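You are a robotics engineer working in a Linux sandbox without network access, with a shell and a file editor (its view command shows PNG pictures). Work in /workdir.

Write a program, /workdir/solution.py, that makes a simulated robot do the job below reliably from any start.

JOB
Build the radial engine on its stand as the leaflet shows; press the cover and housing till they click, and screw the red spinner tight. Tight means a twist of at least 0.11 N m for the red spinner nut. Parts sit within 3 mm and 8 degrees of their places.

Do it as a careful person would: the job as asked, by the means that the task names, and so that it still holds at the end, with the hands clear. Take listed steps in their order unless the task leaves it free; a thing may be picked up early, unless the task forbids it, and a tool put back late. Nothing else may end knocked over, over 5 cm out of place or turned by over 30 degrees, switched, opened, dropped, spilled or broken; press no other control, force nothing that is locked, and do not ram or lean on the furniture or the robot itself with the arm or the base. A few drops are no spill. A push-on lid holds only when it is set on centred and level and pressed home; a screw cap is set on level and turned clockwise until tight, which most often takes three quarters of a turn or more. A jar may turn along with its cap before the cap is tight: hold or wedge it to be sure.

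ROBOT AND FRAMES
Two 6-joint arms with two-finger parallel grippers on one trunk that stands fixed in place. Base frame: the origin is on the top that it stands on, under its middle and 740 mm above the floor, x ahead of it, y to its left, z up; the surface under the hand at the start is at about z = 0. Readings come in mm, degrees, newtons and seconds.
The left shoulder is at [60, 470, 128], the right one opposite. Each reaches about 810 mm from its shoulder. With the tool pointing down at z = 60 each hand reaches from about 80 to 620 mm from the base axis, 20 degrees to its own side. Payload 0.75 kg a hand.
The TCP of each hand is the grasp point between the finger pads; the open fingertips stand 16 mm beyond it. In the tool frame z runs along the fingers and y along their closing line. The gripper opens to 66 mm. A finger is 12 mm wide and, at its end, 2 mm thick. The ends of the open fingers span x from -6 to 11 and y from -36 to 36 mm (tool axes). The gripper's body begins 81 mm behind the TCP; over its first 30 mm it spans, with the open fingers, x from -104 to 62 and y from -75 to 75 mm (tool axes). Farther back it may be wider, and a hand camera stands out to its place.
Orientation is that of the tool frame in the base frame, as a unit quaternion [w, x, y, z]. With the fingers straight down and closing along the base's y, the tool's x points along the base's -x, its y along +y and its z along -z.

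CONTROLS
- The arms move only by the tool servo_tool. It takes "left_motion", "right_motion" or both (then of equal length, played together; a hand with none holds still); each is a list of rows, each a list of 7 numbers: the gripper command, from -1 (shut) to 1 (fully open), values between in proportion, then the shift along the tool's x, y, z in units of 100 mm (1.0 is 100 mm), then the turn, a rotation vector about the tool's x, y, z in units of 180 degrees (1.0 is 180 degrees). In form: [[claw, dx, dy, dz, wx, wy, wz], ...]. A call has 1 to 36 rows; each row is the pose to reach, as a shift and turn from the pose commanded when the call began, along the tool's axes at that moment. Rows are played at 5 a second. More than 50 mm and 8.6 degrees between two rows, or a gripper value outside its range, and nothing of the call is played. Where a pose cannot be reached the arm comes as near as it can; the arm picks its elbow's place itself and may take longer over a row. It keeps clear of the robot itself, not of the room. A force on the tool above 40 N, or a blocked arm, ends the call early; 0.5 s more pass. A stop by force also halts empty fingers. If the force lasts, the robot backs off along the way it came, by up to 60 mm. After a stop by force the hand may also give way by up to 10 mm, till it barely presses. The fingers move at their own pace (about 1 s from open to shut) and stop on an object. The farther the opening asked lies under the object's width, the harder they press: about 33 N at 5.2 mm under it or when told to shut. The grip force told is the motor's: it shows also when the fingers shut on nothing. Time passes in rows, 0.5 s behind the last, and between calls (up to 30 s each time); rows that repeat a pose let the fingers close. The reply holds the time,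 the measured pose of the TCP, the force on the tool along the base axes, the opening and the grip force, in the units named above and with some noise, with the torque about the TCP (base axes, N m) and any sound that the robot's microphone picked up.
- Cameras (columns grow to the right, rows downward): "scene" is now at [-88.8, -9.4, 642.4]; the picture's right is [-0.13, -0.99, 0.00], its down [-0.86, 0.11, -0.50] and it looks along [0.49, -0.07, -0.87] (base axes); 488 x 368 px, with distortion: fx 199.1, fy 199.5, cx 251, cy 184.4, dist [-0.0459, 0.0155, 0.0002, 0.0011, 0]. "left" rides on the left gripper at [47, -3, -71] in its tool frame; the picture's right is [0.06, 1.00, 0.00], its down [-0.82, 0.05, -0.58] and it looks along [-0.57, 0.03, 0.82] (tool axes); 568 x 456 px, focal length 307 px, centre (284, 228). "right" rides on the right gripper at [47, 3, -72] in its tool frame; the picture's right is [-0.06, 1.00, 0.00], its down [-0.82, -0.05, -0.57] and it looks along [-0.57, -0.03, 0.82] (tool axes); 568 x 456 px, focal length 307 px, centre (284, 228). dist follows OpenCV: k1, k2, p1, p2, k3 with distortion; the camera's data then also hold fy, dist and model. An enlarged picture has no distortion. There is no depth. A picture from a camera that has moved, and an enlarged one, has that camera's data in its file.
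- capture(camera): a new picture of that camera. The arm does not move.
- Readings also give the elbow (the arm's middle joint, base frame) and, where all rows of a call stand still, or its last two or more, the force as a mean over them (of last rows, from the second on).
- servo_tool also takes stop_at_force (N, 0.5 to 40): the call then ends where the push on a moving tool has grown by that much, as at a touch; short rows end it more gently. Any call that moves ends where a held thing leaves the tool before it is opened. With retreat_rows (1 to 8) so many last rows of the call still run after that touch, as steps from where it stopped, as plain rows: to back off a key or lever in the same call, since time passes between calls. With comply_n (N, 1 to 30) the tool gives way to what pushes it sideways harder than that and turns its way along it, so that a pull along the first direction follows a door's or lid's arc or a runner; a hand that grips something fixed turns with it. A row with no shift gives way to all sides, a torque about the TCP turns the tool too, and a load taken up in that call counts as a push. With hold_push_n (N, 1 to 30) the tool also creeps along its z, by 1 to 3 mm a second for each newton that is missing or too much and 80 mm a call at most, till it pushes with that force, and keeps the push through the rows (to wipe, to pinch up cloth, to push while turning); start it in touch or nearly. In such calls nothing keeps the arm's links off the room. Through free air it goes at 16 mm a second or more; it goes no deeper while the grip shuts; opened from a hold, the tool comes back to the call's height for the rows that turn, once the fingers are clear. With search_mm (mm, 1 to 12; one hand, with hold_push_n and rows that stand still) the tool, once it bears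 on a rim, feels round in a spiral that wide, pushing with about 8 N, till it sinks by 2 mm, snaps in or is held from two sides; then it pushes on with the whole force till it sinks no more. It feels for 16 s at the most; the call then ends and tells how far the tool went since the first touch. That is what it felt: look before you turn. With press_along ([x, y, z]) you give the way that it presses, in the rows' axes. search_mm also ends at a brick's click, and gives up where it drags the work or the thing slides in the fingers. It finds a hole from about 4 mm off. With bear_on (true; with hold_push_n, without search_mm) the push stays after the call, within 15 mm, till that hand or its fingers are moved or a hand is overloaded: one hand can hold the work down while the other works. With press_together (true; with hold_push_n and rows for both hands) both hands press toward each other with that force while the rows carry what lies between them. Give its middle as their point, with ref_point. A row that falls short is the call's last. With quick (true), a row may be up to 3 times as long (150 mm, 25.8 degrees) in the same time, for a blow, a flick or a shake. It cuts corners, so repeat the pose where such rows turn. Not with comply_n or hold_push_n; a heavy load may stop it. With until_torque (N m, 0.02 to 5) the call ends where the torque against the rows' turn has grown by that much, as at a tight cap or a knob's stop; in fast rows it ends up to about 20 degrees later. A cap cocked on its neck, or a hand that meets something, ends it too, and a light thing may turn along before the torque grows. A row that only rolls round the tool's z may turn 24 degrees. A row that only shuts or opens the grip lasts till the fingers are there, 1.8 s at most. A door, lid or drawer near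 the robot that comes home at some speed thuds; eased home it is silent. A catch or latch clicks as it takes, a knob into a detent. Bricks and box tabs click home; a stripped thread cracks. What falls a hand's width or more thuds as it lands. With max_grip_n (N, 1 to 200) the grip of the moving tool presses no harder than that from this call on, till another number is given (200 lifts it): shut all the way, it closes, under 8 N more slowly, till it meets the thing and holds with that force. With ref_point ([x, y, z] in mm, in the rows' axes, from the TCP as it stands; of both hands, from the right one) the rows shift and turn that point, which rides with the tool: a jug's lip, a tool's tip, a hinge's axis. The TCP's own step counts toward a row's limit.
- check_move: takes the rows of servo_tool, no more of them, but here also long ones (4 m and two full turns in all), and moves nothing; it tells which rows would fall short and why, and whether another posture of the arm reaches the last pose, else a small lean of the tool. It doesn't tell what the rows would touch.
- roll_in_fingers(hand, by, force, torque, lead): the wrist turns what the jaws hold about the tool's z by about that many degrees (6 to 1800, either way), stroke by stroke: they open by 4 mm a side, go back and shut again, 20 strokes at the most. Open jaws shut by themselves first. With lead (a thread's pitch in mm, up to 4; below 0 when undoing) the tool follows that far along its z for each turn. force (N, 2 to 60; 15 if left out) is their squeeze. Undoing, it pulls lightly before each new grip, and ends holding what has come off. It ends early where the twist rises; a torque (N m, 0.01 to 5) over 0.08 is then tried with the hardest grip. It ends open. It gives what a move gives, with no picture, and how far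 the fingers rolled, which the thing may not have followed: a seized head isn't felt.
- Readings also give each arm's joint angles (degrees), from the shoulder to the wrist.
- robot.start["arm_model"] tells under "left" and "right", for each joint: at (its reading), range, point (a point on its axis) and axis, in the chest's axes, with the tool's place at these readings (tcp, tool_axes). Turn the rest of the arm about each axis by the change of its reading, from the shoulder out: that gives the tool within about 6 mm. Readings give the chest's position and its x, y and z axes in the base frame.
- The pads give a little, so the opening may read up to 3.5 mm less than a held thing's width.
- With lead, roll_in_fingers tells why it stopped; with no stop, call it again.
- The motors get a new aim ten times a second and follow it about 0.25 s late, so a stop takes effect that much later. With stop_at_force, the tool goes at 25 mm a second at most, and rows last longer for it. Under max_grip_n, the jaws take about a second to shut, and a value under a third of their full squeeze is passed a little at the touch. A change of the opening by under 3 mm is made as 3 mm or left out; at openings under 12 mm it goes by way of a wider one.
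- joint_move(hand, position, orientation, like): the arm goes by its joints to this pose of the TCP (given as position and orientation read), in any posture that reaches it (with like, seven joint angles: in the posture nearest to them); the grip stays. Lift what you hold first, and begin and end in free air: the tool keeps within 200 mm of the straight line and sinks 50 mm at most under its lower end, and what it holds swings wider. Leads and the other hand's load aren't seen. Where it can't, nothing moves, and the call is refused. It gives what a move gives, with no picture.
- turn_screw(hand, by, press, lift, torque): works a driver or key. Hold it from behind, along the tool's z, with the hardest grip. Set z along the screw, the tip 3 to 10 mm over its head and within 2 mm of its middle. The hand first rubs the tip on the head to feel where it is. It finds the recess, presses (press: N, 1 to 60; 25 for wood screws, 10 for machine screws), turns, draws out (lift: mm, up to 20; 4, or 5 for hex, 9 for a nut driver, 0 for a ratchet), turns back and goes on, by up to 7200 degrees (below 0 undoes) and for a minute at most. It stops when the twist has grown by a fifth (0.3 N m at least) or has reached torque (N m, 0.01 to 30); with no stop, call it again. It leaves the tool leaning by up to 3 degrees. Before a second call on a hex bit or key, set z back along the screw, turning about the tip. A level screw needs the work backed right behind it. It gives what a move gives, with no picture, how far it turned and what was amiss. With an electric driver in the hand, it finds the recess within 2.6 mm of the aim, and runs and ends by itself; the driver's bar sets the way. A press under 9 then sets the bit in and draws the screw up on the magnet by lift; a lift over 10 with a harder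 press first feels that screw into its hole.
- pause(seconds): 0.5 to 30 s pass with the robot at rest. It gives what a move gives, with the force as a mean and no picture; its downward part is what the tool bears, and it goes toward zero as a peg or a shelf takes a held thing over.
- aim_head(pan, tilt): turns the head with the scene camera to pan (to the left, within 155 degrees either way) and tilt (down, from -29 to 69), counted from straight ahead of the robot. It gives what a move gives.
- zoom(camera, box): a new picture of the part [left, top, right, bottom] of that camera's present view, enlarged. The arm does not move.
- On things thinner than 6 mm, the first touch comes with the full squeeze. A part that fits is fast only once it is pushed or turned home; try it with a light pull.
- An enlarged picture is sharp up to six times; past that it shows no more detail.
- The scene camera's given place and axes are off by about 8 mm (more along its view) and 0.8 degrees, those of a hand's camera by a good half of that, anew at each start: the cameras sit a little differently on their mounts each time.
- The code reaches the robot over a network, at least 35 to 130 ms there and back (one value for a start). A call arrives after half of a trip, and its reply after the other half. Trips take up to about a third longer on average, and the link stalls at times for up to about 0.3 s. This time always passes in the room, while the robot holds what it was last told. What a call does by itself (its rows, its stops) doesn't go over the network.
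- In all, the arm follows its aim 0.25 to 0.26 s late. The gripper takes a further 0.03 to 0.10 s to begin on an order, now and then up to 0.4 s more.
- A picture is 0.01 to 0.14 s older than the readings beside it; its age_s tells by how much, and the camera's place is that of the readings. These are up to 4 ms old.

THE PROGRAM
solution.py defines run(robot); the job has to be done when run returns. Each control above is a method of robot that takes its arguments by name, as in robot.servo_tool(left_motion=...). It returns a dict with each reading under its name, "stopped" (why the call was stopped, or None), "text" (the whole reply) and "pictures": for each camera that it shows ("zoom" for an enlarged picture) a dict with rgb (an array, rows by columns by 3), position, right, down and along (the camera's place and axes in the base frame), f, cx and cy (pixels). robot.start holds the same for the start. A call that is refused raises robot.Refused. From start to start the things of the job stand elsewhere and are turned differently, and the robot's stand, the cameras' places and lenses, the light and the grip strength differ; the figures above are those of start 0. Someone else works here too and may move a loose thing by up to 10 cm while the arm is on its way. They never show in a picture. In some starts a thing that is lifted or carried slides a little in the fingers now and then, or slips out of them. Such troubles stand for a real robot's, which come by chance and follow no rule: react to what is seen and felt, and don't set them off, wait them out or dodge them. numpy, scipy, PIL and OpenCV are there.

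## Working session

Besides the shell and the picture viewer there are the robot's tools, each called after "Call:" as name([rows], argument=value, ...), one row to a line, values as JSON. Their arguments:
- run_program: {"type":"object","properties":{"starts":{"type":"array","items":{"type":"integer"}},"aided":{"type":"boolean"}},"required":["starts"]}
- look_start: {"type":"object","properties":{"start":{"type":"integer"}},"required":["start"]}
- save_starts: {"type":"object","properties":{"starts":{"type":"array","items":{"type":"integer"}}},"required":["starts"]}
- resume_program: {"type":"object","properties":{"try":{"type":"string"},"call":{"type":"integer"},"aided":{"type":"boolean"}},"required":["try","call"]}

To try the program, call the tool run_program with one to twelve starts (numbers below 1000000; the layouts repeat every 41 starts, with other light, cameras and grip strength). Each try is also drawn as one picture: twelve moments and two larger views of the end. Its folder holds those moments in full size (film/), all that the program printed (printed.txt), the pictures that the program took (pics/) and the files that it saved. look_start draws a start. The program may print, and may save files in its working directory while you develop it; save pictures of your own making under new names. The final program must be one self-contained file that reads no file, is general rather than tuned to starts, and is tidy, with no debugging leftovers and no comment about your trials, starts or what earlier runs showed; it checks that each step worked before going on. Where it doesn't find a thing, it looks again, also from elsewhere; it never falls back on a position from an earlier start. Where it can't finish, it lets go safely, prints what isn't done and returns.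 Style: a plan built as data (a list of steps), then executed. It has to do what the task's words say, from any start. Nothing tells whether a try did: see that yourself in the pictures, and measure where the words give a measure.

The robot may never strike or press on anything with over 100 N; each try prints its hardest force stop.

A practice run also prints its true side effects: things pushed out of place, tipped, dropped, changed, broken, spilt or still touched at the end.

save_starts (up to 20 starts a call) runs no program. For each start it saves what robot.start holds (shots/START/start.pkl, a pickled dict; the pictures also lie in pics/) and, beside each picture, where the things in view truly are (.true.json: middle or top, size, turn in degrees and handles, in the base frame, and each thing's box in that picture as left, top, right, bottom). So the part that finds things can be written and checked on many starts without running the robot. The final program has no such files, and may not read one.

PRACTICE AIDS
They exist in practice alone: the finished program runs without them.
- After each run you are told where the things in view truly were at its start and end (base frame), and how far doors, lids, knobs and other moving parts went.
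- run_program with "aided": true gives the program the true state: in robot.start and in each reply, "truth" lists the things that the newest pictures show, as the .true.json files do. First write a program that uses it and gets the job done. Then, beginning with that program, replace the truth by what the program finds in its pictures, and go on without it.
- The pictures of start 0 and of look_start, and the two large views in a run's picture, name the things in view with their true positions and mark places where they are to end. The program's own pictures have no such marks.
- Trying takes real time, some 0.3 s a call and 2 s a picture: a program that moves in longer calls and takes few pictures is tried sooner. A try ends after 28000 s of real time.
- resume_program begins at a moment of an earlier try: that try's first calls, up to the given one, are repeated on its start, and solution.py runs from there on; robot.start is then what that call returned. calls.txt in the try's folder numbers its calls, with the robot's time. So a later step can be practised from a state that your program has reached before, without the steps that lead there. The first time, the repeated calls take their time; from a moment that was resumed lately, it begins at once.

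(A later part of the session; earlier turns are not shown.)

Call:
run_program(starts=[1025,1026,1027,1028,1029,1030,1031,1032,1033,1034,1035,1036])

```text
start 1025: the program ran to its end; ended at 1065 s after 798 calls; force stops 0; side effects: none; picture: runs/061_start1025/film.png
truly, at the start (base frame, mm): finned cylinder middle [412.0, 372.0, 18.0], turned -38.0 degrees; finned cylinder middle [519.0, 304.0, 17.0], turned 137.0 degrees; finned cylinder middle [423.0, 230.0, 18.0], turned 6.0 degrees; finned cylinder middle [315.0, 415.0, 18.0], turned -14.0 degrees; finned cylinder middle [310.0, 301.0, 18.0], turned -84.0 degrees; finned cylinder middle [320.0, 209.0, 18.0], turned 93.0 degrees; finned cylinder middle [225.0, 386.0, 18.0], turned -36.0 degrees; planet gear middle [331.0, -182.0, 12.0], turned -91.0 degrees; planet gear middle [477.0, -252.0, 12.0], turned -108.0 degrees; wooden propeller middle [171.0, -311.0, 9.0], turned -166.0 degrees; crankcase cover middle [434.0, -141.0, 18.0], turned -2.0 degrees; blue gear housing middle [482.0, -351.0, 37.0], turned 112.0 degrees; red spinner nut middle [256.0, -90.0, 21.0], turned 94.0 degrees; engine stand middle [372.0, 15.0, 40.0], turned -90.0 degrees; cream work board middle [355.0, 15.0, 3.0], turned -90.0 degrees; radial engine leaflet middle [630.0, 15.0, 133.0], turned -90.0 degrees
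truly, at the end (base frame, mm): finned cylinder middle [410.0, 63.0, 58.0], turned 51.0 degrees; finned cylinder middle [315.0, -12.0, 58.0], turned -155.0 degrees; finned cylinder middle [410.0, -34.0, 58.0], turned -52.0 degrees; finned cylinder middle [315.0, 42.0, 58.0], turned 154.0 degrees; finned cylinder middle [357.0, -46.0, 58.0], turned -103.0 degrees; finned cylinder middle [433.0, 15.0, 58.0], turned 0.0 degrees; finned cylinder middle [357.0, 75.0, 58.0], turned 103.0 degrees; wooden propeller middle [370.0, 14.0, 127.0], turned -92.0 degrees; crankcase cover middle [371.0, 15.0, 80.0], turned 88.0 degrees; blue gear housing middle [371.0, 15.0, 110.0], turned 88.0 degrees; red spinner nut middle [371.0, 15.0, 150.0], turned -108.0 degrees; putty pack middle [309.0, -655.0, 14.0], turned -90.0 degrees; grass pack middle [241.0, -655.0, 12.0], turned -91.0 degrees; red tray middle [300.0, 665.0, 14.0], turned -90.0 degrees; pigment set middle [171.0, -668.0, 17.0], turned -92.0 degrees; address label middle [330.0, -810.0, 75.0], turned -90.0 degrees
The spinner took 0.17 N m.
The engine is built.

start 1026: the program ran to its end; ended at 1008 s after 810 calls; force stops 0; side effects: none; picture: runs/061_start1026/film.png
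truly, at the start (base frame, mm): finned cylinder middle [472.0, 289.0, 18.0], turned 92.0 degrees; finned cylinder middle [421.0, 304.0, 18.0], turned -54.0 degrees; finned cylinder middle [491.0, 121.0, 18.0], turned 111.0 degrees; finned cylinder middle [509.0, 403.0, 17.0], turned 176.0 degrees; finned cylinder middle [390.0, 388.0, 18.0], turned 76.0 degrees; finned cylinder middle [398.0, 163.0, 18.0], turned 144.0 degrees; finned cylinder middle [198.0, 255.0, 18.0], turned -84.0 degrees; planet gear middle [363.0, -116.0, 12.0], turned -69.0 degrees; planet gear middle [410.0, -427.0, 7.0], turned -31.0 degrees; planet gear middle [484.0, -253.0, 12.0], turned 129.0 degrees; planet gear middle [368.0, -412.0, 12.0], turned -74.0 degrees; wooden propeller middle [219.0, -228.0, 12.0], turned -41.0 degrees; crankcase cover middle [464.0, -156.0, 18.0], turned 84.0 degrees; blue gear housing middle [502.0, -362.0, 37.0], turned 135.0 degrees; red spinner nut middle [219.0, 72.0, 21.0], turned -23.0 degrees; engine stand middle [372.0, 15.0, 40.0], turned -90.0 degrees
truly, at the end (base frame, mm): finned cylinder middle [411.0, -33.0, 58.0], turned -51.0 degrees; finned cylinder middle [316.0, 43.0, 58.0], turned 153.0 degrees; finned cylinder middle [434.0, 15.0, 58.0], turned -1.0 degrees; finned cylinder middle [358.0, -45.0, 58.0], turned -102.0 degrees; finned cylinder middle [316.0, -11.0, 58.0], turned -155.0 degrees; finned cylinder middle [358.0, 76.0, 58.0], turned 102.0 degrees; finned cylinder middle [410.0, 64.0, 58.0], turned 51.0 degrees; wooden propeller middle [371.0, 15.0, 127.0], turned -93.0 degrees; crankcase cover middle [372.0, 16.0, 80.0], turned 88.0 degrees; blue gear housing middle [372.0, 16.0, 110.0], turned 72.0 degrees; red spinner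 nut middle [372.0, 16.0, 150.0], turned 156.0 degrees; putty pack middle [309.0, -655.0, 14.0], turned -90.0 degrees; grass pack middle [241.0, -655.0, 12.0], turned -91.0 degrees; red tray middle [300.0, 665.0, 14.0], turned -90.0 degrees; address label middle [330.0, -810.0, 75.0], turned -90.0 degrees; pigment set middle [171.0, -668.0, 17.0], turned -92.0 degrees
Trouble: the cylinder is not where it was.
Trouble: the right arm stopped on its way.
The spinner took 0.30 N m.
The engine is built.

start 1027: the program ran to its end; ended at 1068 s after 812 calls; force stops 0; side effects: none; picture: runs/061_start1027/film.png
truly, at the start (base frame, mm): finned cylinder middle [517.0, 390.0, 17.0], turned 165.0 degrees; finned cylinder middle [437.0, 355.0, 18.0], turned 93.0 degrees; finned cylinder middle [436.0, 231.0, 18.0], turned -16.0 degrees; finned cylinder middle [471.0, 284.0, 18.0], turned -25.0 degrees; finned cylinder middle [325.0, 306.0, 18.0], turned 59.0 degrees; finned cylinder middle [387.0, 171.0, 18.0], turned -47.0 degrees; finned cylinder middle [245.0, 377.0, 18.0], turned 38.0 degrees; planet gear middle [484.0, -105.0, 12.0], turned -162.0 degrees; planet gear middle [516.0, -236.0, 12.0], turned 149.0 degrees; planet gear middle [350.0, -405.0, 12.0], turned -73.0 degrees; planet gear middle [528.0, -349.0, 9.0], turned 67.0 degrees; wooden propeller middle [212.0, -173.0, 12.0], turned -40.0 degrees; crankcase cover middle [445.0, -190.0, 18.0], turned -90.0 degrees; blue gear housing middle [438.0, -427.0, 35.0], turned 80.0 degrees; red spinner nut middle [194.0, -5.0, 21.0], turned 106.0 degrees; engine stand middle [372.0, 15.0, 40.0], turned -90.0 degrees
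truly, at the end (base frame, mm): finned cylinder middle [412.0, 63.0, 58.0], turned 50.0 degrees; finned cylinder middle [411.0, -33.0, 58.0], turned -52.0 degrees; finned cylinder middle [358.0, -45.0, 58.0], turned -103.0 degrees; finned cylinder middle [317.0, -11.0, 58.0], turned -155.0 degrees; finned cylinder middle [359.0, 76.0, 58.0], turned 102.0 degrees; finned cylinder middle [435.0, 15.0, 58.0], turned -1.0 degrees; finned cylinder middle [317.0, 43.0, 58.0], turned 154.0 degrees; wooden propeller middle [372.0, 15.0, 127.0], turned -93.0 degrees; crankcase cover middle [372.0, 16.0, 80.0], turned -3.0 degrees; blue gear housing middle [372.0, 16.0, 110.0], turned 65.0 degrees; red spinner nut middle [372.0, 16.0, 150.0], turned -120.0 degrees; grass pack middle [241.0, -655.0, 12.0], turned -91.0 degrees; putty pack middle [309.0, -655.0, 14.0], turned -90.0 degrees; pigment set middle [171.0, -668.0, 17.0], turned -92.0 degrees; red tray middle [300.0, 665.0, 14.0], turned -90.0 degrees; address label middle [330.0, -810.0, 75.0], turned -90.0 degrees
The spinner took 0.14 N m.
The engine is built.

start 1028: the program ran to its end; ended at 1067 s after 821 calls; force stops 0; side effects: none; picture: runs/061_start1028/film.png
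truly, at the start (base frame, mm): finned cylinder middle [330.0, 456.0, 16.0], turned -57.0 degrees; finned cylinder middle [462.0, 324.0, 18.0], turned -105.0 degrees; finned cylinder middle [354.0, 238.0, 18.0], turned 157.0 degrees; finned cylinder middle [473.0, 448.0, 17.0], turned 89.0 degrees; finned cylinder middle [528.0, 329.0, 16.0], turned 76.0 degrees; finned cylinder middle [342.0, 149.0, 18.0], turned -123.0 degrees; finned cylinder middle [222.0, 312.0, 18.0], turned 75.0 degrees; planet gear middle [481.0, 54.0, 12.0], turned 84.0 degrees; planet gear middle [323.0, -243.0, 12.0], turned -125.0 degrees; wooden propeller middle [176.0, -316.0, 7.0], turned -91.0 degrees; crankcase cover middle [420.0, -198.0, 18.0], turned -117.0 degrees; blue gear housing middle [427.0, -344.0, 37.0], turned -101.0 degrees; red spinner nut middle [277.0, 250.0, 21.0], turned -138.0 degrees; engine stand middle [372.0, 15.0, 40.0], turned -90.0 degrees; cream work board middle [355.0, 15.0, 3.0], turned -90.0 degrees; radial engine leaflet middle [637.0, -39.0, 133.0], turned -91.0 degrees
truly, at the end (base frame, mm): finned cylinder middle [315.0, 41.0, 58.0], turned 153.0 degrees; finned cylinder middle [432.0, 13.0, 58.0], turned 0.0 degrees; finned cylinder middle [314.0, -12.0, 58.0], turned -156.0 degrees; finned cylinder middle [410.0, 62.0, 58.0], turned 50.0 degrees; finned cylinder middle [358.0, 74.0, 58.0], turned 102.0 degrees; finned cylinder middle [408.0, -35.0, 58.0], turned -52.0 degrees; finned cylinder middle [356.0, -47.0, 58.0], turned -104.0 degrees; wooden propeller middle [371.0, 13.0, 127.0], turned 88.0 degrees; crankcase cover middle [370.0, 14.0, 80.0], turned -3.0 degrees; blue gear housing middle [370.0, 14.0, 110.0], turned -65.0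 degrees; red spinner nut middle [370.0, 14.0, 150.0], turned 15.0 degrees; putty pack middle [309.0, -655.0, 14.0], turned -90.0 degrees; grass pack middle [241.0, -655.0, 12.0], turned -91.0 degrees; red tray middle [300.0, 665.0, 14.0], turned -90.0 degrees; pigment set middle [171.0, -668.0, 17.0], turned -92.0 degrees; address label middle [330.0, -810.0, 75.0], turned -90.0 degrees
The spinner took 0.20 N m.
The engine is built.

start 1029: the program ran to its end; ended at 1003 s after 822 calls; force stops 0; side effects: none; picture: runs/061_start1029/film.png
truly, at the start (base frame, mm): finned cylinder middle [538.0, 364.0, 16.0], turned 163.0 degrees; finned cylinder middle [508.0, 436.0, 17.0], turned 108.0 degrees; finned cylinder middle [413.0, 204.0, 18.0], turned -142.0 degrees; finned cylinder middle [382.0, 363.0, 18.0], turned -166.0 degrees; finned cylinder middle [331.0, 286.0, 18.0], turned -18.0 degrees; finned cylinder middle [341.0, 172.0, 18.0], turned 73.0 degrees; finned cylinder middle [243.0, 363.0, 18.0], turned 142.0 degrees; planet gear middle [344.0, -107.0, 12.0], turned -44.0 degrees; planet gear middle [485.0, -283.0, 12.0], turned -130.0 degrees; planet gear middle [381.0, -337.0, 12.0], turned 159.0 degrees; planet gear middle [343.0, -394.0, 12.0], turned -96.0 degrees; wooden propeller middle [244.0, -371.0, 12.0], turned 84.0 degrees; crankcase cover middle [445.0, -190.0, 18.0], turned -90.0 degrees; blue gear housing middle [499.0, -369.0, 37.0], turned -123.0 degrees; red spinner nut middle [213.0, 264.0, 21.0], turned -16.0 degrees; engine stand middle [372.0, 15.0, 40.0], turned -90.0 degrees
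truly, at the end (base frame, mm): finned cylinder middle [316.0, -10.0, 58.0], turned -155.0 degrees; finned cylinder middle [434.0, 16.0, 58.0], turned 0.0 degrees; finned cylinder middle [410.0, -32.0, 58.0], turned -51.0 degrees; finned cylinder middle [316.0, 44.0, 58.0], turned 154.0 degrees; finned cylinder middle [359.0, 77.0, 58.0], turned 102.0 degrees; finned cylinder middle [411.0, 65.0, 58.0], turned 51.0 degrees; finned cylinder middle [358.0, -44.0, 58.0], turned -103.0 degrees; wooden propeller middle [371.0, 16.0, 127.0], turned -93.0 degrees; crankcase cover middle [372.0, 16.0, 80.0], turned -3.0 degrees; blue gear housing middle [372.0, 16.0, 110.0], turned 169.0 degrees; red spinner nut middle [372.0, 16.0, 150.0], turned 153.0 degrees; grass pack middle [241.0, -655.0, 12.0], turned -91.0 degrees; putty pack middle [309.0, -655.0, 14.0], turned -90.0 degrees; pigment set middle [171.0, -668.0, 17.0], turned -92.0 degrees; red tray middle [300.0, 665.0, 14.0], turned -90.0 degrees; address label middle [330.0, -810.0, 75.0], turned -90.0 degrees
Trouble: the right arm was stopped.
The spinner took 0.17 N m.
The engine is built.

start 1030: the program ran to its end; ended at 1128 s after 931 calls; force stops 0; side effects: none; picture: runs/061_start1030/film.png
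truly, at the start (base frame, mm): finned cylinder middle [456.0, 349.0, 18.0], turned 71.0 degrees; finned cylinder middle [318.0, 259.0, 18.0], turned -85.0 degrees; finned cylinder middle [483.0, 205.0, 18.0], turned 123.0 degrees; finned cylinder middle [376.0, 274.0, 18.0], turned 112.0 degrees; finned cylinder middle [523.0, 356.0, 17.0], turned -129.0 degrees; finned cylinder middle [415.0, 173.0, 18.0], turned -90.0 degrees; finned cylinder middle [303.0, 415.0, 18.0], turned -24.0 degrees; planet gear middle [379.0, 141.0, 12.0], turned 167.0 degrees; planet gear middle [326.0, -255.0, 12.0], turned -136.0 degrees; planet gear middle [448.0, -272.0, 12.0], turned 160.0 degrees; wooden propeller middle [242.0, -64.0, 12.0], turned -85.0 degrees; crankcase cover middle [367.0, -157.0, 18.0], turned -47.0 degrees; blue gear housing middle [481.0, -401.0, 37.0], turned 163.0 degrees; red spinner nut middle [132.0, 72.0, 16.0], turned -69.0 degrees; engine stand middle [372.0, 15.0, 40.0], turned -90.0 degrees; cream work board middle [355.0, 15.0, 3.0], turned -90.0 degrees
truly, at the end (base frame, mm): finned cylinder middle [358.0, -45.0, 58.0], turned -103.0 degrees; finned cylinder middle [411.0, 63.0, 58.0], turned 51.0 degrees; finned cylinder middle [359.0, 76.0, 58.0], turned 102.0 degrees; finned cylinder middle [434.0, 14.0, 58.0], turned -1.0 degrees; finned cylinder middle [316.0, -11.0, 58.0], turned -155.0 degrees; finned cylinder middle [411.0, -34.0, 58.0], turned -51.0 degrees; finned cylinder middle [316.0, 42.0, 58.0], turned 154.0 degrees; wooden propeller middle [372.0, 14.0, 127.0], turned -91.0 degrees; crankcase cover middle [372.0, 15.0, 80.0], turned -3.0 degrees; blue gear housing middle [372.0, 15.0, 110.0], turned 87.0 degrees;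 red spinner nut middle [372.0, 15.0, 150.0], turned 85.0 degrees; putty pack middle [309.0, -655.0, 14.0], turned -90.0 degrees; grass pack middle [241.0, -655.0, 12.0], turned -91.0 degrees; red tray middle [300.0, 665.0, 14.0], turned -90.0 degrees; pigment set middle [171.0, -668.0, 17.0], turned -92.0 degrees; address label middle [330.0, -810.0, 75.0], turned -90.0 degrees
Trouble: the housing does not find its way in.
The spinner took 0.17 N m.
The engine is built.

start 1031: the program ran to its end; ended at 1059 s after 833 calls; force stops 0; side effects: none; picture: runs/061_start1031/film.png
truly, at the start (base frame, mm): finned cylinder middle [501.0, 333.0, 18.0], turned -122.0 degrees; finned cylinder middle [359.0, 426.0, 18.0], turned -48.0 degrees; finned cylinder middle [463.0, 183.0, 18.0], turned -84.0 degrees; finned cylinder middle [358.0, 298.0, 18.0], turned 119.0 degrees; finned cylinder middle [489.0, 453.0, 16.0], turned 138.0 degrees; finned cylinder middle [394.0, 181.0, 18.0], turned 2.0 degrees; finned cylinder middle [280.0, 429.0, 18.0], turned 101.0 degrees; planet gear middle [485.0, 76.0, 12.0], turned -135.0 degrees; planet gear middle [315.0, -301.0, 12.0], turned -63.0 degrees; wooden propeller middle [236.0, -181.0, 12.0], turned 21.0 degrees; crankcase cover middle [440.0, -166.0, 18.0], turned 39.0 degrees; blue gear housing middle [412.0, -311.0, 37.0], turned 149.0 degrees; red spinner nut middle [203.0, 128.0, 21.0], turned 106.0 degrees; engine stand middle [372.0, 15.0, 40.0], turned -90.0 degrees; cream work board middle [355.0, 15.0, 3.0], turned -90.0 degrees; radial engine leaflet middle [639.0, 6.0, 133.0], turned -90.0 degrees
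truly, at the end (base frame, mm): finned cylinder middle [413.0, -31.0, 58.0], turned -51.0 degrees; finned cylinder middle [361.0, 78.0, 58.0], turned 102.0 degrees; finned cylinder middle [413.0, 66.0, 58.0], turned 52.0 degrees; finned cylinder middle [436.0, 17.0, 58.0], turned 0.0 degrees; finned cylinder middle [319.0, -10.0, 58.0], turned -153.0 degrees; finned cylinder middle [318.0, 44.0, 58.0], turned 154.0 degrees; finned cylinder middle [361.0, -43.0, 58.0], turned -101.0 degrees; wooden propeller middle [375.0, 17.0, 127.0], turned 88.0 degrees; crankcase cover middle [374.0, 17.0, 80.0], turned 178.0 degrees; blue gear housing middle [374.0, 17.0, 110.0], turned -179.0 degrees; red spinner nut middle [374.0, 17.0, 150.0], turned -108.0 degrees; putty pack middle [309.0, -655.0, 14.0], turned -90.0 degrees; grass pack middle [241.0, -655.0, 12.0], turned -91.0 degrees; red tray middle [300.0, 665.0, 14.0], turned -90.0 degrees; pigment set middle [171.0, -668.0, 17.0], turned -92.0 degrees; address label middle [330.0, -810.0, 75.0], turned -90.0 degrees
The spinner took 0.22 N m.
The engine is built.

start 1032: the program ran to its end; ended at 1045 s after 791 calls; force stops 0; side effects: none; picture: runs/061_start1032/film.png
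truly, at the start (base frame, mm): finned cylinder middle [528.0, 323.0, 16.0], turned 54.0 degrees; finned cylinder middle [501.0, 458.0, 16.0], turned -76.0 degrees; finned cylinder middle [469.0, 151.0, 18.0], turned -33.0 degrees; finned cylinder middle [340.0, 453.0, 16.0], turned 143.0 degrees; finned cylinder middle [423.0, 361.0, 18.0], turned -174.0 degrees; finned cylinder middle [385.0, 159.0, 18.0], turned -108.0 degrees; finned cylinder middle [250.0, 144.0, 18.0], turned 150.0 degrees; planet gear middle [504.0, -48.0, 12.0], turned -136.0 degrees; planet gear middle [389.0, -260.0, 12.0], turned 6.0 degrees; planet gear middle [372.0, -344.0, 12.0], turned 52.0 degrees; planet gear middle [351.0, -398.0, 12.0], turned -172.0 degrees; wooden propeller middle [189.0, -264.0, 12.0], turned 127.0 degrees; crankcase cover middle [445.0, -190.0, 18.0], turned -90.0 degrees; blue gear housing middle [528.0, -327.0, 36.0], turned -117.0 degrees; red spinner nut middle [226.0, 263.0, 21.0], turned -26.0 degrees; engine stand middle [372.0, 15.0, 40.0], turned -90.0 degrees
truly, at the end (base frame, mm): finned cylinder middle [315.0, -7.0, 58.0], turned -158.0 degrees; finned cylinder middle [362.0, 77.0, 58.0], turned 99.0 degrees; finned cylinder middle [354.0, -43.0, 58.0], turned -107.0 degrees; finned cylinder middle [318.0, 47.0, 58.0], turned 150.0 degrees; finned cylinder middle [408.0, -35.0, 58.0], turned -55.0 degrees; finned cylinder middle [414.0, 63.0, 58.0], turned 47.0 degrees; finned cylinder middle [434.0, 12.0, 58.0], turned -4.0 degrees; wooden propeller middle [371.0, 17.0, 127.0], turned 89.0 degrees; crankcase cover middle [372.0, 16.0, 80.0], turned -6.0 degrees; blue gear housing middle [372.0, 16.0, 110.0], turned 147.0 degrees; red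 spinner nut middle [372.0, 16.0, 150.0], turned 112.0 degrees; putty pack middle [309.0, -655.0, 14.0], turned -90.0 degrees; grass pack middle [241.0, -655.0, 12.0], turned -91.0 degrees; red tray middle [300.0, 665.0, 14.0], turned -90.0 degrees; pigment set middle [171.0, -668.0, 17.0], turned -92.0 degrees; address label middle [330.0, -810.0, 75.0], turned -90.0 degrees
Trouble: the cylinder is not where it was.
The spinner took 0.18 N m.
The engine is built.

start 1033: the program ran to its end; ended at 1031 s after 862 calls; force stops 0; side effects: none; picture: runs/061_start1033/film.png
truly, at the start (base frame, mm): finned cylinder middle [493.0, 461.0, 16.0], turned -66.0 degrees; finned cylinder middle [315.0, 293.0, 18.0], turned 46.0 degrees; finned cylinder middle [448.0, 171.0, 18.0], turned 22.0 degrees; finned cylinder middle [354.0, 420.0, 18.0], turned 25.0 degrees; finned cylinder middle [583.0, 383.0, 13.0], turned -134.0 degrees; finned cylinder middle [497.0, 109.0, 18.0], turned -91.0 degrees; finned cylinder middle [70.0, 174.0, 13.0], turned -131.0 degrees; planet gear middle [330.0, 172.0, 12.0], turned 17.0 degrees; planet gear middle [359.0, -384.0, 12.0], turned -154.0 degrees; planet gear middle [312.0, -349.0, 12.0], turned 124.0 degrees; wooden propeller middle [197.0, -212.0, 12.0], turned -58.0 degrees; crankcase cover middle [430.0, -205.0, 18.0], turned -179.0 degrees; blue gear housing middle [455.0, -404.0, 37.0], turned -131.0 degrees; red spinner nut middle [249.0, 105.0, 21.0], turned -154.0 degrees; engine stand middle [372.0, 15.0, 40.0], turned -90.0 degrees; cream work board middle [355.0, 15.0, 3.0], turned -90.0 degrees
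truly, at the end (base frame, mm): finned cylinder middle [435.0, 13.0, 58.0], turned -1.0 degrees; finned cylinder middle [317.0, -11.0, 58.0], turned -156.0 degrees; finned cylinder middle [413.0, 62.0, 58.0], turned 51.0 degrees; finned cylinder middle [361.0, 75.0, 58.0], turned 101.0 degrees; finned cylinder middle [358.0, -46.0, 58.0], turned -104.0 degrees; finned cylinder middle [411.0, -35.0, 58.0], turned -53.0 degrees; finned cylinder middle [318.0, 43.0, 58.0], turned 153.0 degrees; wooden propeller middle [374.0, 15.0, 127.0], turned 91.0 degrees; crankcase cover middle [373.0, 14.0, 80.0], turned -94.0 degrees; blue gear housing middle [373.0, 14.0, 110.0], turned -143.0 degrees; red spinner nut middle [373.0, 14.0, 150.0], turned -11.0 degrees; putty pack middle [309.0, -655.0, 14.0], turned -90.0 degrees; grass pack middle [241.0, -655.0, 12.0], turned -91.0 degrees; pigment set middle [171.0, -668.0, 17.0], turned -92.0 degrees; red tray middle [300.0, 665.0, 14.0], turned -90.0 degrees; address label middle [330.0, -810.0, 75.0], turned -90.0 degrees
The spinner took 0.15 N m.
The engine is built.

start 1034: the program ran to its end; ended at 1020 s after 817 calls; force stops 0; side effects: none; picture: runs/061_start1034/film.png
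truly, at the start (base frame, mm): finned cylinder middle [314.0, 447.0, 17.0], turned 137.0 degrees; finned cylinder middle [499.0, 288.0, 18.0], turned 26.0 degrees; finned cylinder middle [453.0, 163.0, 18.0], turned -13.0 degrees; finned cylinder middle [346.0, 366.0, 18.0], turned 125.0 degrees; finned cylinder middle [452.0, 409.0, 18.0], turned -15.0 degrees; finned cylinder middle [452.0, 226.0, 18.0], turned -26.0 degrees; finned cylinder middle [311.0, 210.0, 18.0], turned -148.0 degrees; planet gear middle [336.0, -130.0, 12.0], turned 31.0 degrees; planet gear middle [364.0, -391.0, 12.0], turned 108.0 degrees; planet gear middle [348.0, -264.0, 12.0], turned -90.0 degrees; planet gear middle [396.0, -344.0, 12.0], turned -171.0 degrees; wooden propeller middle [205.0, -229.0, 12.0], turned -23.0 degrees; crankcase cover middle [445.0, -190.0, 18.0], turned -90.0 degrees; blue gear housing middle [503.0, -313.0, 37.0], turned -21.0 degrees; red spinner nut middle [184.0, -42.0, 19.0], turned -153.0 degrees; engine stand middle [372.0, 15.0, 40.0], turned -90.0 degrees
truly, at the end (base frame, mm): finned cylinder middle [316.0, -11.0, 58.0], turned -155.0 degrees; finned cylinder middle [434.0, 15.0, 58.0], turned 0.0 degrees; finned cylinder middle [316.0, 43.0, 58.0], turned 154.0 degrees; finned cylinder middle [411.0, 64.0, 58.0], turned 51.0 degrees; finned cylinder middle [358.0, -45.0, 58.0], turned -103.0 degrees; finned cylinder middle [359.0, 76.0, 58.0], turned 102.0 degrees; finned cylinder middle [411.0, -33.0, 58.0], turned -52.0 degrees; wooden propeller middle [373.0, 15.0, 127.0], turned 88.0 degrees; crankcase cover middle [372.0, 16.0, 80.0], turned -3.0 degrees; blue gear housing middle [372.0, 16.0, 110.0], turned -43.0 degrees;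 red spinner nut middle [372.0, 16.0, 150.0], turned 3.0 degrees; grass pack middle [241.0, -655.0, 12.0], turned -91.0 degrees; putty pack middle [309.0, -655.0, 14.0], turned -90.0 degrees; red tray middle [300.0, 665.0, 14.0], turned -90.0 degrees; pigment set middle [171.0, -668.0, 17.0], turned -92.0 degrees; address label middle [330.0, -810.0, 75.0], turned -90.0 degrees
Trouble: the cylinder is not where it was.
The spinner took 0.16 N m.
The engine is built.

start 1035: the program ran to its end; ended at 1012 s after 797 calls; force stops 0; side effects: none; picture: runs/061_start1035/film.png
truly, at the start (base frame, mm): finned cylinder middle [465.0, 292.0, 18.0], turned 180.0 degrees; finned cylinder middle [504.0, 421.0, 18.0], turned -43.0 degrees; finned cylinder middle [496.0, 206.0, 18.0], turned 93.0 degrees; finned cylinder middle [428.0, 383.0, 18.0], turned 139.0 degrees; finned cylinder middle [326.0, 243.0, 18.0], turned -115.0 degrees; finned cylinder middle [402.0, 180.0, 18.0], turned 74.0 degrees; finned cylinder middle [199.0, 148.0, 18.0], turned -151.0 degrees; planet gear middle [460.0, -109.0, 12.0], turned 86.0 degrees; planet gear middle [312.0, -402.0, 12.0], turned 112.0 degrees; planet gear middle [452.0, -401.0, 12.0], turned 127.0 degrees; planet gear middle [527.0, -262.0, 9.0], turned -157.0 degrees; wooden propeller middle [227.0, -374.0, 12.0], turned -107.0 degrees; crankcase cover middle [445.0, -190.0, 18.0], turned -90.0 degrees; blue gear housing middle [340.0, -239.0, 37.0], turned 86.0 degrees; red spinner nut middle [225.0, 383.0, 21.0], turned 86.0 degrees; engine stand middle [372.0, 15.0, 40.0], turned -90.0 degrees
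truly, at the end (base frame, mm): finned cylinder middle [317.0, 43.0, 58.0], turned 154.0 degrees; finned cylinder middle [411.0, -32.0, 58.0], turned -51.0 degrees; finned cylinder middle [435.0, 16.0, 58.0], turned 0.0 degrees; finned cylinder middle [317.0, -11.0, 58.0], turned -155.0 degrees; finned cylinder middle [359.0, 76.0, 58.0], turned 103.0 degrees; finned cylinder middle [411.0, 65.0, 58.0], turned 51.0 degrees; finned cylinder middle [359.0, -44.0, 58.0], turned -103.0 degrees; wooden propeller middle [372.0, 17.0, 127.0], turned 93.0 degrees; crankcase cover middle [373.0, 16.0, 80.0], turned -2.0 degrees; blue gear housing middle [373.0, 16.0, 110.0], turned 120.0 degrees; red spinner nut middle [373.0, 16.0, 150.0], turned 140.0 degrees; grass pack middle [241.0, -655.0, 12.0], turned -91.0 degrees; putty pack middle [309.0, -655.0, 14.0], turned -90.0 degrees; red tray middle [300.0, 665.0, 14.0], turned -90.0 degrees; pigment set middle [171.0, -668.0, 17.0], turned -92.0 degrees; address label middle [330.0, -810.0, 75.0], turned -90.0 degrees
Trouble: the cylinder is not where it was.
The spinner took 0.18 N m.
The engine is built.

start 1036: the program ran to its end; ended at 1052 s after 820 calls; force stops 0; side effects: none; picture: runs/061_start1036/film.png
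truly, at the start (base frame, mm): finned cylinder middle [517.0, 438.0, 17.0], turned -90.0 degrees; finned cylinder middle [312.0, 269.0, 18.0], turned 54.0 degrees; finned cylinder middle [327.0, 189.0, 18.0], turned -107.0 degrees; finned cylinder middle [462.0, 297.0, 18.0], turned -39.0 degrees; finned cylinder middle [454.0, 423.0, 18.0], turned 111.0 degrees; finned cylinder middle [395.0, 199.0, 18.0], turned -169.0 degrees; finned cylinder middle [236.0, 237.0, 18.0], turned 135.0 degrees; planet gear middle [326.0, -160.0, 12.0], turned -46.0 degrees; planet gear middle [519.0, -341.0, 12.0], turned 62.0 degrees; planet gear middle [339.0, -404.0, 12.0], turned 43.0 degrees; planet gear middle [532.0, -301.0, 7.0], turned -71.0 degrees; wooden propeller middle [180.0, -21.0, 10.0], turned -67.0 degrees; crankcase cover middle [439.0, -210.0, 18.0], turned 22.0 degrees; blue gear housing middle [429.0, -422.0, 36.0], turned -9.0 degrees; red spinner nut middle [236.0, 457.0, 18.0], turned -75.0 degrees; engine stand middle [372.0, 15.0, 40.0], turned -90.0 degrees
truly, at the end (base frame, mm): finned cylinder middle [315.0, -12.0, 58.0], turned -154.0 degrees; finned cylinder middle [315.0, 42.0, 58.0], turned 154.0 degrees; finned cylinder middle [357.0, 76.0, 58.0], turned 102.0 degrees; finned cylinder middle [433.0, 15.0, 58.0], turned 0.0 degrees; finned cylinder middle [409.0, -33.0, 58.0], turned -52.0 degrees; finned cylinder middle [410.0, 64.0, 58.0], turned 51.0 degrees; finned cylinder middle [357.0, -45.0, 58.0], turned -103.0 degrees; wooden propeller middle [370.0, 15.0, 127.0], turned 89.0 degrees; crankcase cover middle [371.0, 15.0, 80.0], turned 88.0 degrees; blue gear housing middle [371.0, 15.0, 110.0], turned -46.0 degrees; red spinner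 nut middle [371.0, 15.0, 150.0], turned -74.0 degrees; grass pack middle [241.0, -655.0, 12.0], turned -91.0 degrees; putty pack middle [309.0, -655.0, 14.0], turned -90.0 degrees; red tray middle [300.0, 665.0, 14.0], turned -90.0 degrees; pigment set middle [171.0, -668.0, 17.0], turned -92.0 degrees; address label middle [330.0, -810.0, 75.0], turned -90.0 degrees
Trouble: the cylinder is not where it was.
The spinner took 0.16 N m.
The engine is built.
```

```bash
cd /workdir && head -c 900 runs/061_start1026/calls.txt; echo; echo ...; for s in 1026 1029; do echo == $s; grep -n -i "stop\|block\|reach" runs/061_start$s/calls.txt | cut -c1-260 | head; done; ls runs/061_start1026/pics | wc -l; ls runs/061_start1026/pics | head -5; ls runs/061_start1026/film; cat runs/061_start1026/printed.txt | head
```

```text
1 0.8 s joint_move
2 3.2 s servo_tool
3 4.0 s joint_move
4 8.2 s servo_tool
5 9.3 s aim_head
6 9.4 s capture
7 9.4 s zoom
8 9.5 s zoom
9 9.6 s zoom
10 9.7 s zoom
11 9.8 s zoom
12 9.9 s zoom
13 9.9 s zoom
14 10.1 s zoom
15 16.1 s servo_tool
16 16.1 s capture
17 16.2 s zoom
18 18.5 s servo_tool
19 18.6 s capture
20 21.7 s servo_tool
21 21.8 s capture
22 24.4 s servo_tool
23 24.5 s capture
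24 29.1 s servo_tool
25 29.2 s capture
26 31.4 s servo_tool
27 31.5 s capture
28 34.1 s servo_tool
29 34.2 s capture
30 35.3 s joint_move
31 40.1 s servo_tool
32 43.0 s servo_tool
33 43.1 s capture
34 43.2 s zoom
35 45.2 s servo_tool
36 45.3 s capture
37 48.3 s servo_tool
38 48.4 s capture
39 51.1 s servo_tool
40 51.2 s capture
41 55.8 s servo_tool
42 55.9 s capture
43 58.1 s servo_tool
44 58.1 s capture
45 60.8 s servo_tool
46 60.9 s capture
47 65.1 s servo_tool
48 65.1 s capture
49 65.2 s zoom
50 66.4 s
...
== 1026
== 1029
524
000_left.json
000_left.png
000_right.json
000_right.png
000_scene.json
00_0s.png
01_34s.png
02_84s.png
03_120s.png
04_159s.png
05_234s.png
06_365s.png
07_511s.png
08_635s.png
09_718s.png
10_883s.png
11_1008s.png
Trouble: the cylinder is not where it was.
Trouble: the right arm stopped on its way.
The spinner took 0.30 N m.
The engine is built.
```

View /workdir/runs/061_start1026/film.png

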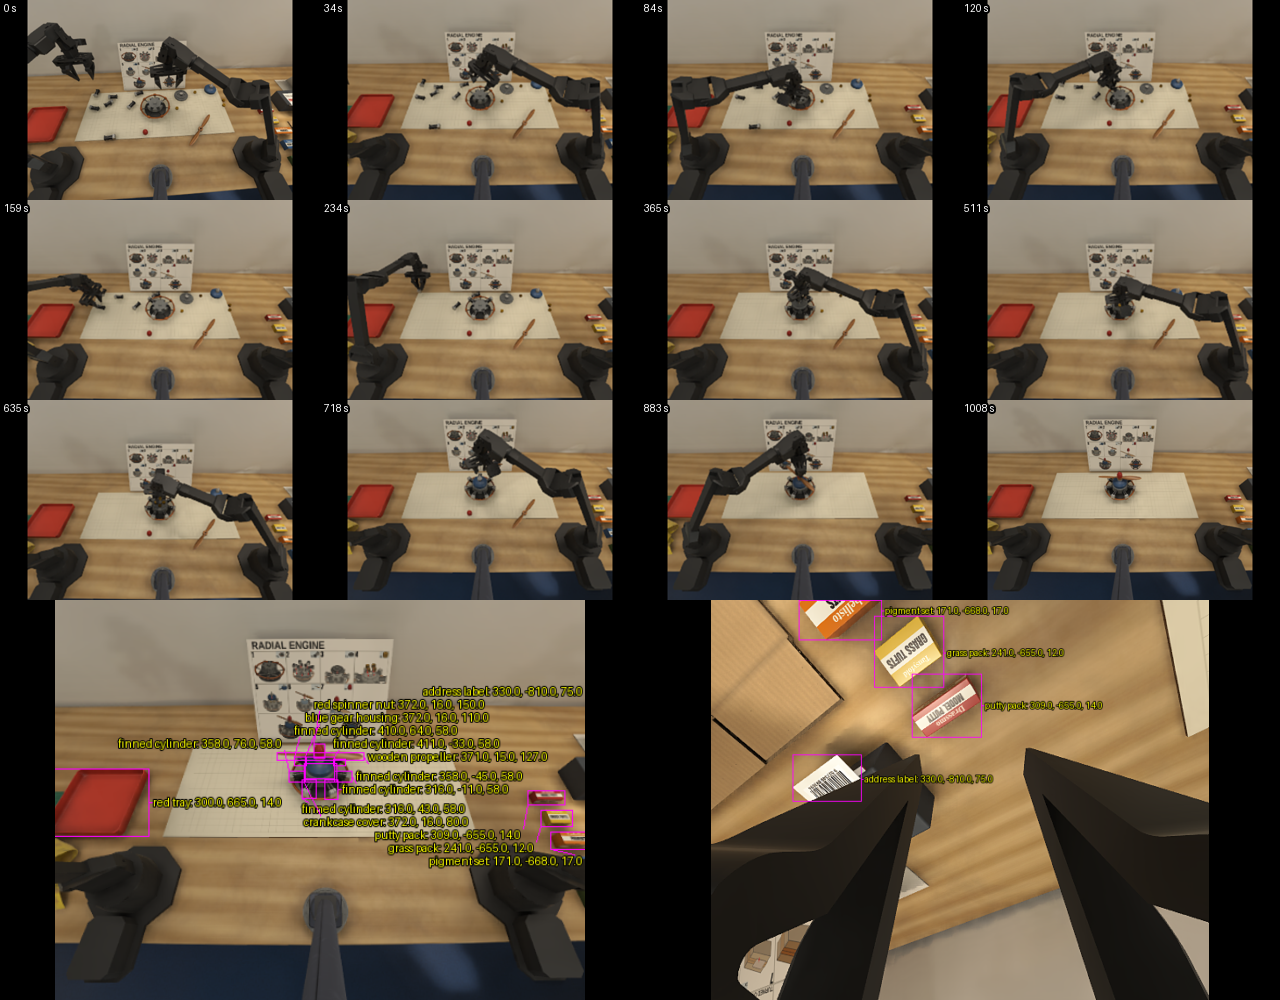

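```bash
cd /workdir && for s in $(seq 1025 1036); do echo -n "$s: "; grep aim_head runs/061_start$s/calls.txt | awk '{printf "%s(%ss) ", $1, $2}'; echo; done; ls runs/061_start1026/pics | grep png | sed -n '1,12p' | tr '\n' ' '; ls dev | tr '\n' ' ' | cut -c1-2500
```

```text
1025: 5(10.3s) 
1026: 5(9.3s) 137(150.5s) 555(681.8s) 
1027: 5(10.6s) 
1028: 5(10.3s) 
1029: 5(10.2s) 493(574.1s) 
1030: 5(10.0s) 652(777.4s) 
1031: 5(10.1s) 
1032: 5(10.5s) 166(202.9s) 
1033: 5(9.5s) 
1034: 5(9.5s) 134(149.2s) 
1035: 5(10.0s) 291(294.9s) 
1036: 5(9.8s) 97(120.6s) 
000_left.png 000_right.png 000_scene.png 007_scene.png 008_zoom.png 009_zoom.png 010_zoom.png 011_zoom.png 012_zoom.png 013_zoom.png 014_zoom.png 015_zoom.png aid.py an5.py an5b.py an5c.py an5d.py an5e.py an8.py an8b.py an8c.py an9.py b1.py b2.py b2s.py b3.py b3s.py base.py bench.py bundle.py cal003.py cams003.pkl common.py cyl.pkl cyl.py cyl2.pkl d1.py d2.py d3.py d4.py e1.py e2.py e3.py e4.py e5.py ed.py fit2.py fit3.py fit_cyl.py fit_cyl2.py fit_fing.py fit_more.py fit_rest.py fit_stand.py fix_true.py gap.py geo.py gridcal.py held.py ik_test.py lib.py locs.pkl locs.py locs2.py locs3.py mates.pkl mates.py mates2.py mates3.py mates4.py mates5.py mates_r.pkl mont.py old_e_arm.py p33.py pops.py r1.py r2.py reach.py reach2.py room.py seats.pkl seats.py slides.py sq35.py sq_all.py src_v1 stand.pkl stop0.py stop1.py sumlog.py t1.py t2.py t3.py t4.py t5.py t_mount.py tight.py turns.py turret.py turret_fit.py unused.py v1.py v2.py vis.py x1.py x10.py x11.py x12.py x2.py x3.py x4.py x5.py x6.py x7.py x8.py x9.py x_base.py x_empty.py x_fall.py x_hunt.py x_lift.py x_r1.py x_r2.py x_ramp.py x_res.py x_yaw.py 
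```

```bash
cd /workdir && sed -n '536,556p' runs/061_start1026/calls.txt | tr '\n' ';'; echo; ls runs/061_start1026/pics | grep png | awk -F_ '$1>=520 && $1<=560' | tr '\n' ' '; echo; sed -n '470,494p' runs/061_start1029/calls.txt | tr '\n' ';'; echo; ls runs/061_start1029/pics | grep png | awk -F_ '$1>=460 && $1<=496' | tr '\n' ' '; echo; cat dev/tight.py | head -30; cat dev/common.py
```

```text
536 662.8 s capture;537 662.8 s zoom;538 663.9 s joint_move;539 664.7 s joint_move;540 665.5 s joint_move;541 666.4 s joint_move;542 667.3 s joint_move;543 668.9 s servo_tool;544 669.8 s joint_move;545 670.7 s joint_move;546 670.8 s capture;547 670.9 s zoom;548 673.1 s servo_tool;549 673.9 s joint_move;550 675.3 s servo_tool;551 676.2 s joint_move;552 677.0 s joint_move;553 677.8 s joint_move;554 680.6 s servo_tool;555 681.8 s aim_head;556 681.8 s capture;
521_right.png 522_zoom.png 528_right.png 529_zoom.png 534_right.png 535_zoom.png 537_right.png 538_zoom.png 543_right.png 544_zoom.png 546_right.png 547_zoom.png 557_right.png 558_zoom.png 
470 535.1 s joint_move;471 536.5 s servo_tool;472 537.3 s joint_move;473 538.1 s joint_move;474 538.2 s capture;475 538.3 s zoom;476 551.9 s servo_tool;477 552.0 s capture;478 552.1 s zoom;479 558.6 s joint_move;480 559.4 s joint_move;481 560.2 s joint_move;482 561.1 s joint_move;483 561.9 s joint_move;484 563.5 s servo_tool;485 564.3 s joint_move;486 565.1 s joint_move;487 565.9 s joint_move;488 567.3 s servo_tool;489 568.2 s joint_move;490 569.0 s joint_move;491 569.8 s joint_move;492 573.0 s servo_tool;493 574.1 s aim_head;494 574.1 s capture;
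466_right.png 467_zoom.png 473_right.png 474_zoom.png 476_right.png 477_zoom.png 483_right.png 484_zoom.png 486_right.png 487_zoom.png 
import re,glob,sys,numpy as np
for d in sorted(glob.glob(f'/workdir/runs/{sys.argv[1]}_start*')):
    L=open(d+'/log.txt').read()
    if 'STEP screw' not in L: continue
    L=L[L.index('STEP screw'):].split('\n'); fr=[]; out=[]; down=[]; last=None
    for l in L:
        m=re.search(r'roll \((?:np.float64\()?(-?[\d.]+)\)?, ([\d.]+)\) (\w+) (\S+) (\S+) (\S+)',l)
        if m:
            a,pace,ok,q,t,z=m.groups(); t=float(t); last=pace
            if pace=='22': fr.append(abs(t))
            elif pace=='12': down.append(f'{abs(t):.2f}' if ok=='True' else 'STOP')
            else: out.append([abs(t) if ok=='True' else None,float(z),''])
        m=re.search(r'nut-housing (\S+)',l)
        if m and last=='3.2': out[-1][2]=m[1]
        if m and last=='12': down.append(f'<{m[1]}>')
        m=re.search(r'push \((\d+),\) \[ *\S+ +\S+ +(\S+?) *\]',l)
        if m: out.append(f'|{m[1]}@{float(m[2]):.0f}')
        if 'took' in l: break
    f=np.median(fr)
    print(d[-12:],f'fr {f:.2f} down',*down[-4:],'\n      ',*[o if isinstance(o,str) else ('STOP' if o[0] is None else f'{(o[0]-f)*100:.0f}')+f'({o[1]-135:.0f})<{o[2][:-2]}>' for o in out])
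import pickle,time,os,sys,functools,json,builtins,traceback
np.set_printoptions(precision=2,suppress=True,linewidth=200)
CALLS=[0]; LAST={}; CLOCK=[0.]; QUIET=['detect','verify','find_parts']; LOG=[]
def log(*a):
    if not LOG: LOG.append(open('log.txt','w'))
    builtins.print(f'[{CALLS[0]}]',*a,file=LOG[0],flush=True)
def print(*a):
    log(*a)
    if not str(a[0]).startswith('  '): builtins.print(f'[{CALLS[0]}]',*a)
def draw(pic,shape,T,cover=None,scale=1,col=(0,255,0),im=None,gamma=.7):
    if im is None:
        im=cv2.resize(pic.rgb,None,fx=scale,fy=scale,interpolation=cv2.INTER_CUBIC); im=(255*(im/255.)**gamma).astype(np.uint8)
    if shape is None: return im
    P,D=pic.outline(shape,T,cover,gap=5/scale)
    for u in pic.project(apply(T,P))*scale: cv2.circle(im,(int(u[0]*8-4),int(u[1]*8-4)),4,col,-1,cv2.LINE_AA,3)
    return im
def _name(shape):
    for k in KINDS:
        if shape is k.shape: return k.name
    return 'stand'
_match=match
def match(pictures,shape,T,spread,give,cover=None,*a,**k):
    share,T1=_match(pictures,shape,T,spread,give,cover,*a,**k)
    who=sys._getframe(1).f_code.co_name
    if who=='sight': who=sys._getframe(2).f_code.co_name
    if who not in QUIET and pictures[0].size[0]<1000:
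        log(f'      {who} {_name(shape)} {share:.2f}')
        if LAST.get('pic') is not pictures[0]: LAST.update(pic=pictures[0],ims=[draw(p,None,None) for p in pictures],n=0)
        for p,im in zip(pictures,LAST['ims']): draw(p,shape,T1,cover,1,((0,255,0),(255,0,255),(0,255,255))[LAST['n']%3],im)
        LAST['n']+=1; cv2.imwrite(f'd{CALLS[0]:04d}.jpg',np.hstack([cv2.resize(i,tuple(pictures[0].size)) for i in LAST['ims']])[:,:,::-1],[1,80])
    return share,T1
class Spy:
    def __init__(s,robot): s.r=robot; s.start=robot.start; s.Refused=robot.Refused; s.truth=robot.start.get('truth')
    def __getattr__(s,n):
        def call(**k):
            CALLS[0]+=1
            try: rep=getattr(s.r,n)(**k)
            except s.Refused as e:
                log('REFUSED',n,e); raise
            CLOCK[0]=rep.get('t',CLOCK[0])
            if rep.get('truth') and n=='capture': s.truth=rep['truth']
            odd=[l for l in rep['text'].split('\n') if l and not l.startswith(('left_','right_','chest','head','t:','left joints','right joints'))] if n not in('capture','zoom') else []
            if odd: log(f'   {n} SAYS',odd)
            return rep
        return call
def trace(cls,name,fmt=None):
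    f=getattr(cls,name)
    @functools.wraps(f)
    def g(self,*a,**k):
        r=f(self,*a,**k); fmt(self,a,r); return r
    setattr(cls,name,g)
    for i,st in enumerate(PLAN):
        if st[1] is f: PLAN[i]=(st[0],g,*st[2:])
def _tl(k): return k.tilts+(-62,62)*bool(k.topples)
def force(arm): return np.array(arm.reply[arm.side+'_contact_force'])
trace(Arm,'grip',lambda arm,a,r: log('   grip',a,arm.width))
trace(Arm,'push',lambda arm,a,r: log('   push',a,arm.tips()[:3,3],force(arm)))
trace(Arm,'roll',lambda arm,a,r: log('   roll',a,r,arm.q[5].round(1),arm.torque,arm.tips()[2,3].round(1)))
trace(Arm,'sink',lambda arm,a,r: log('   sink',np.round(a,1),force(arm),'load z',arm.carried()[2,3].round(1) if arm.load else ''))
trace(Job,'home_in',lambda j,a,r: log('   home_in',untwist(inv(a[1])@a[0].tips()),force(a[0])))
trace(Job,'choose',lambda j,a,r: log('  CHOOSE',a[0].name,untwist(r[0].pose),'seat',round(float(heading(r[1]))),j.arms[r[2][0]].side,'grasp',a[0].headings[r[2][1]//len(_tl(a[0]))],_tl(a[0])[r[2][1]%len(_tl(a[0]))]))
trace(Job,'see_load',lambda j,a,r: log('   held',untwist(inv(a[0].load.pose)@DOWN),a[0].width))
def _rel(j,arm,seat):
    k=arm.load.kind; return untwist(inv(j.stand@seat@shift(*k.key))@arm.carried()@shift(*k.key))
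trace(Job,'see_both',lambda j,a,r: log('   both: stand',untwist(j.stand),'rel',_rel(j,a[0],j.aimed_at.pose)))
trace(Job,'line_up',lambda j,a,r: log('   lined up',_rel(j,a[0],inv(j.stand)@a[1]@a[0].load.pose)))
trace(Job,'see_seat',lambda j,a,r: log('   seat',None if r is None else untwist(inv(a[2])@r)))
trace(Job,'see_propeller',lambda j,a,r: log('   propeller',r))
trace(Job,'put_down',lambda j,a,r: print('put down',j.loose[-1].kind.name,untwist(j.loose[-1].pose)))
def _arm(j,s): return j.arms[s=='right']
trace(Job,'calibrate',lambda j,a,r: log('   calibrated',a,_arm(j,a[0]).bias,_arm(j,a[0]).base,untwist(_arm(j,a[0]).mount@inv(_arm(j,a[0]).rough_mount))))
_panorama=panorama
def panorama(robot,*a):
    p=_panorama(robot,*a); cv2.imwrite(f'pan{CALLS[0]:04d}.png',p.rgb[:,:,::-1])
    json.dump(dict(f=p.f,cx=p.centre[0],cy=p.centre[1],position=p.camera[:3,3].tolist(),right=p.camera[:3,0].tolist(),down=p.camera[:3,1].tolist(),along=p.camera[:3,2].tolist(),truth=robot.truth),open(f'pan{CALLS[0]:04d}.json','w'))
    return p
NAMES={'finned cylinder':CYLINDER,'planet gear':GEAR,'crankcase cover':COVER,'blue gear housing':HOUSING,'wooden propeller':PROPELLER,'red spinner nut':SPINNER}
def true_parts(truth):
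    out=[]
    for t in truth:
        if t['name'] in NAMES:
            k=NAMES[t['name']]; out.append(Part(k,shift(*t['centre'])@turn('z',t['yaw'])@up(-t['size'][2]/2)))
    return out
def _found(j,a,r):
    T=true_parts(j.robot.truth or []); off=np.r_[j.stand[:2,3]-[370.3,15.1]]
    log('   found',{k.name:j.missing(k) for k in KINDS if j.missing(k)} or 'all','stand',untwist(j.stand))
    if j.fitted or len(j.loose)<15:
        for p in j.loose: log('      ',p.kind.name,untwist(p.pose).round(0))
        for t in j.robot.truth or []:
            if t['name'] in NAMES and (t['centre'][2]<40 or t['tilt']>5): log('       true',t['name'],t['centre'],t['size'],t['yaw'],'tilt',t['tilt'])
trace(Job,'collect',_found)
def _flat(p): return p and (p.kind.name,p.pose)
def _part(x): return x and Part({k.name:k for k in KINDS}[x[0]],x[1])
def save(job,step):
    st={k:v for k,v in job.__dict__.items() if k not in('robot','arms','busy','loose','fitted','engine','engine_points','doubted','aimed_at','tilts','chosen','shunned')}
    arms=[{**{k:v for k,v in a.__dict__.items() if k not in('robot','reply')},'load':_flat(a.load)} for a in job.arms]
    pickle.dump((st,arms,[a.side for a in job.busy],[_flat(p) for p in job.loose],[_flat(p) for p in job.fitted],CALLS[0],step),open(f's_{CALLS[0]}.pkl','wb'))
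def load(robot,path):
    st,arms,busy,loose,fitted,CALLS[0],step=pickle.load(open(path,'rb')); job=Job.__new__(Job); job.__dict__.update(st); job.robot=robot; job.arms=[]
    for d in arms:
        a=Arm.__new__(Arm); a.__dict__.update(d); a.robot=robot; a.reply=robot.start; a.load=_part(a.load); job.arms.append(a)
    job.busy=[_arm(job,s) for s in busy]; job.loose=[_part(x) for x in loose]; job.fitted=[_part(x) for x in fitted]
    job.doubted=[]; job.shunned=[]; job.aimed_at=job.chosen=None; job.tilts=cycle((56,52,60)); job.remodel(); return job,step
_succeeds=succeeds; T0=time.time(); RESUME=None; STOP=None
class Halt(Exception): pass
def succeeds(job,action,*a):
    name=next((st[0] for st in PLAN if st[1] is action and tuple(st[2:])==a),action.__name__)
    if name==STOP: raise Halt
    save(job,name); log('STEP',name,'t',CLOCK[0],'real',round(time.time()-T0))
    r=_succeeds(job,action,*a)
    if not r: print('failed:',name)
    return r
_run=run; _Job=Job
def run(robot):
    robot=Spy(robot)
    if RESUME:
        job,step=load(robot,RESUME); names=[st[0] for st in PLAN]
        if step in names: del PLAN[:names.index(step)]
        _Job.__init__=lambda s,r: s.__dict__.update(job.__dict__)
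    try: _run(robot)
    except Halt: pass
    except Exception: log(traceback.format_exc()); raise
    print('end t',CLOCK[0],'real',round(time.time()-T0))
```

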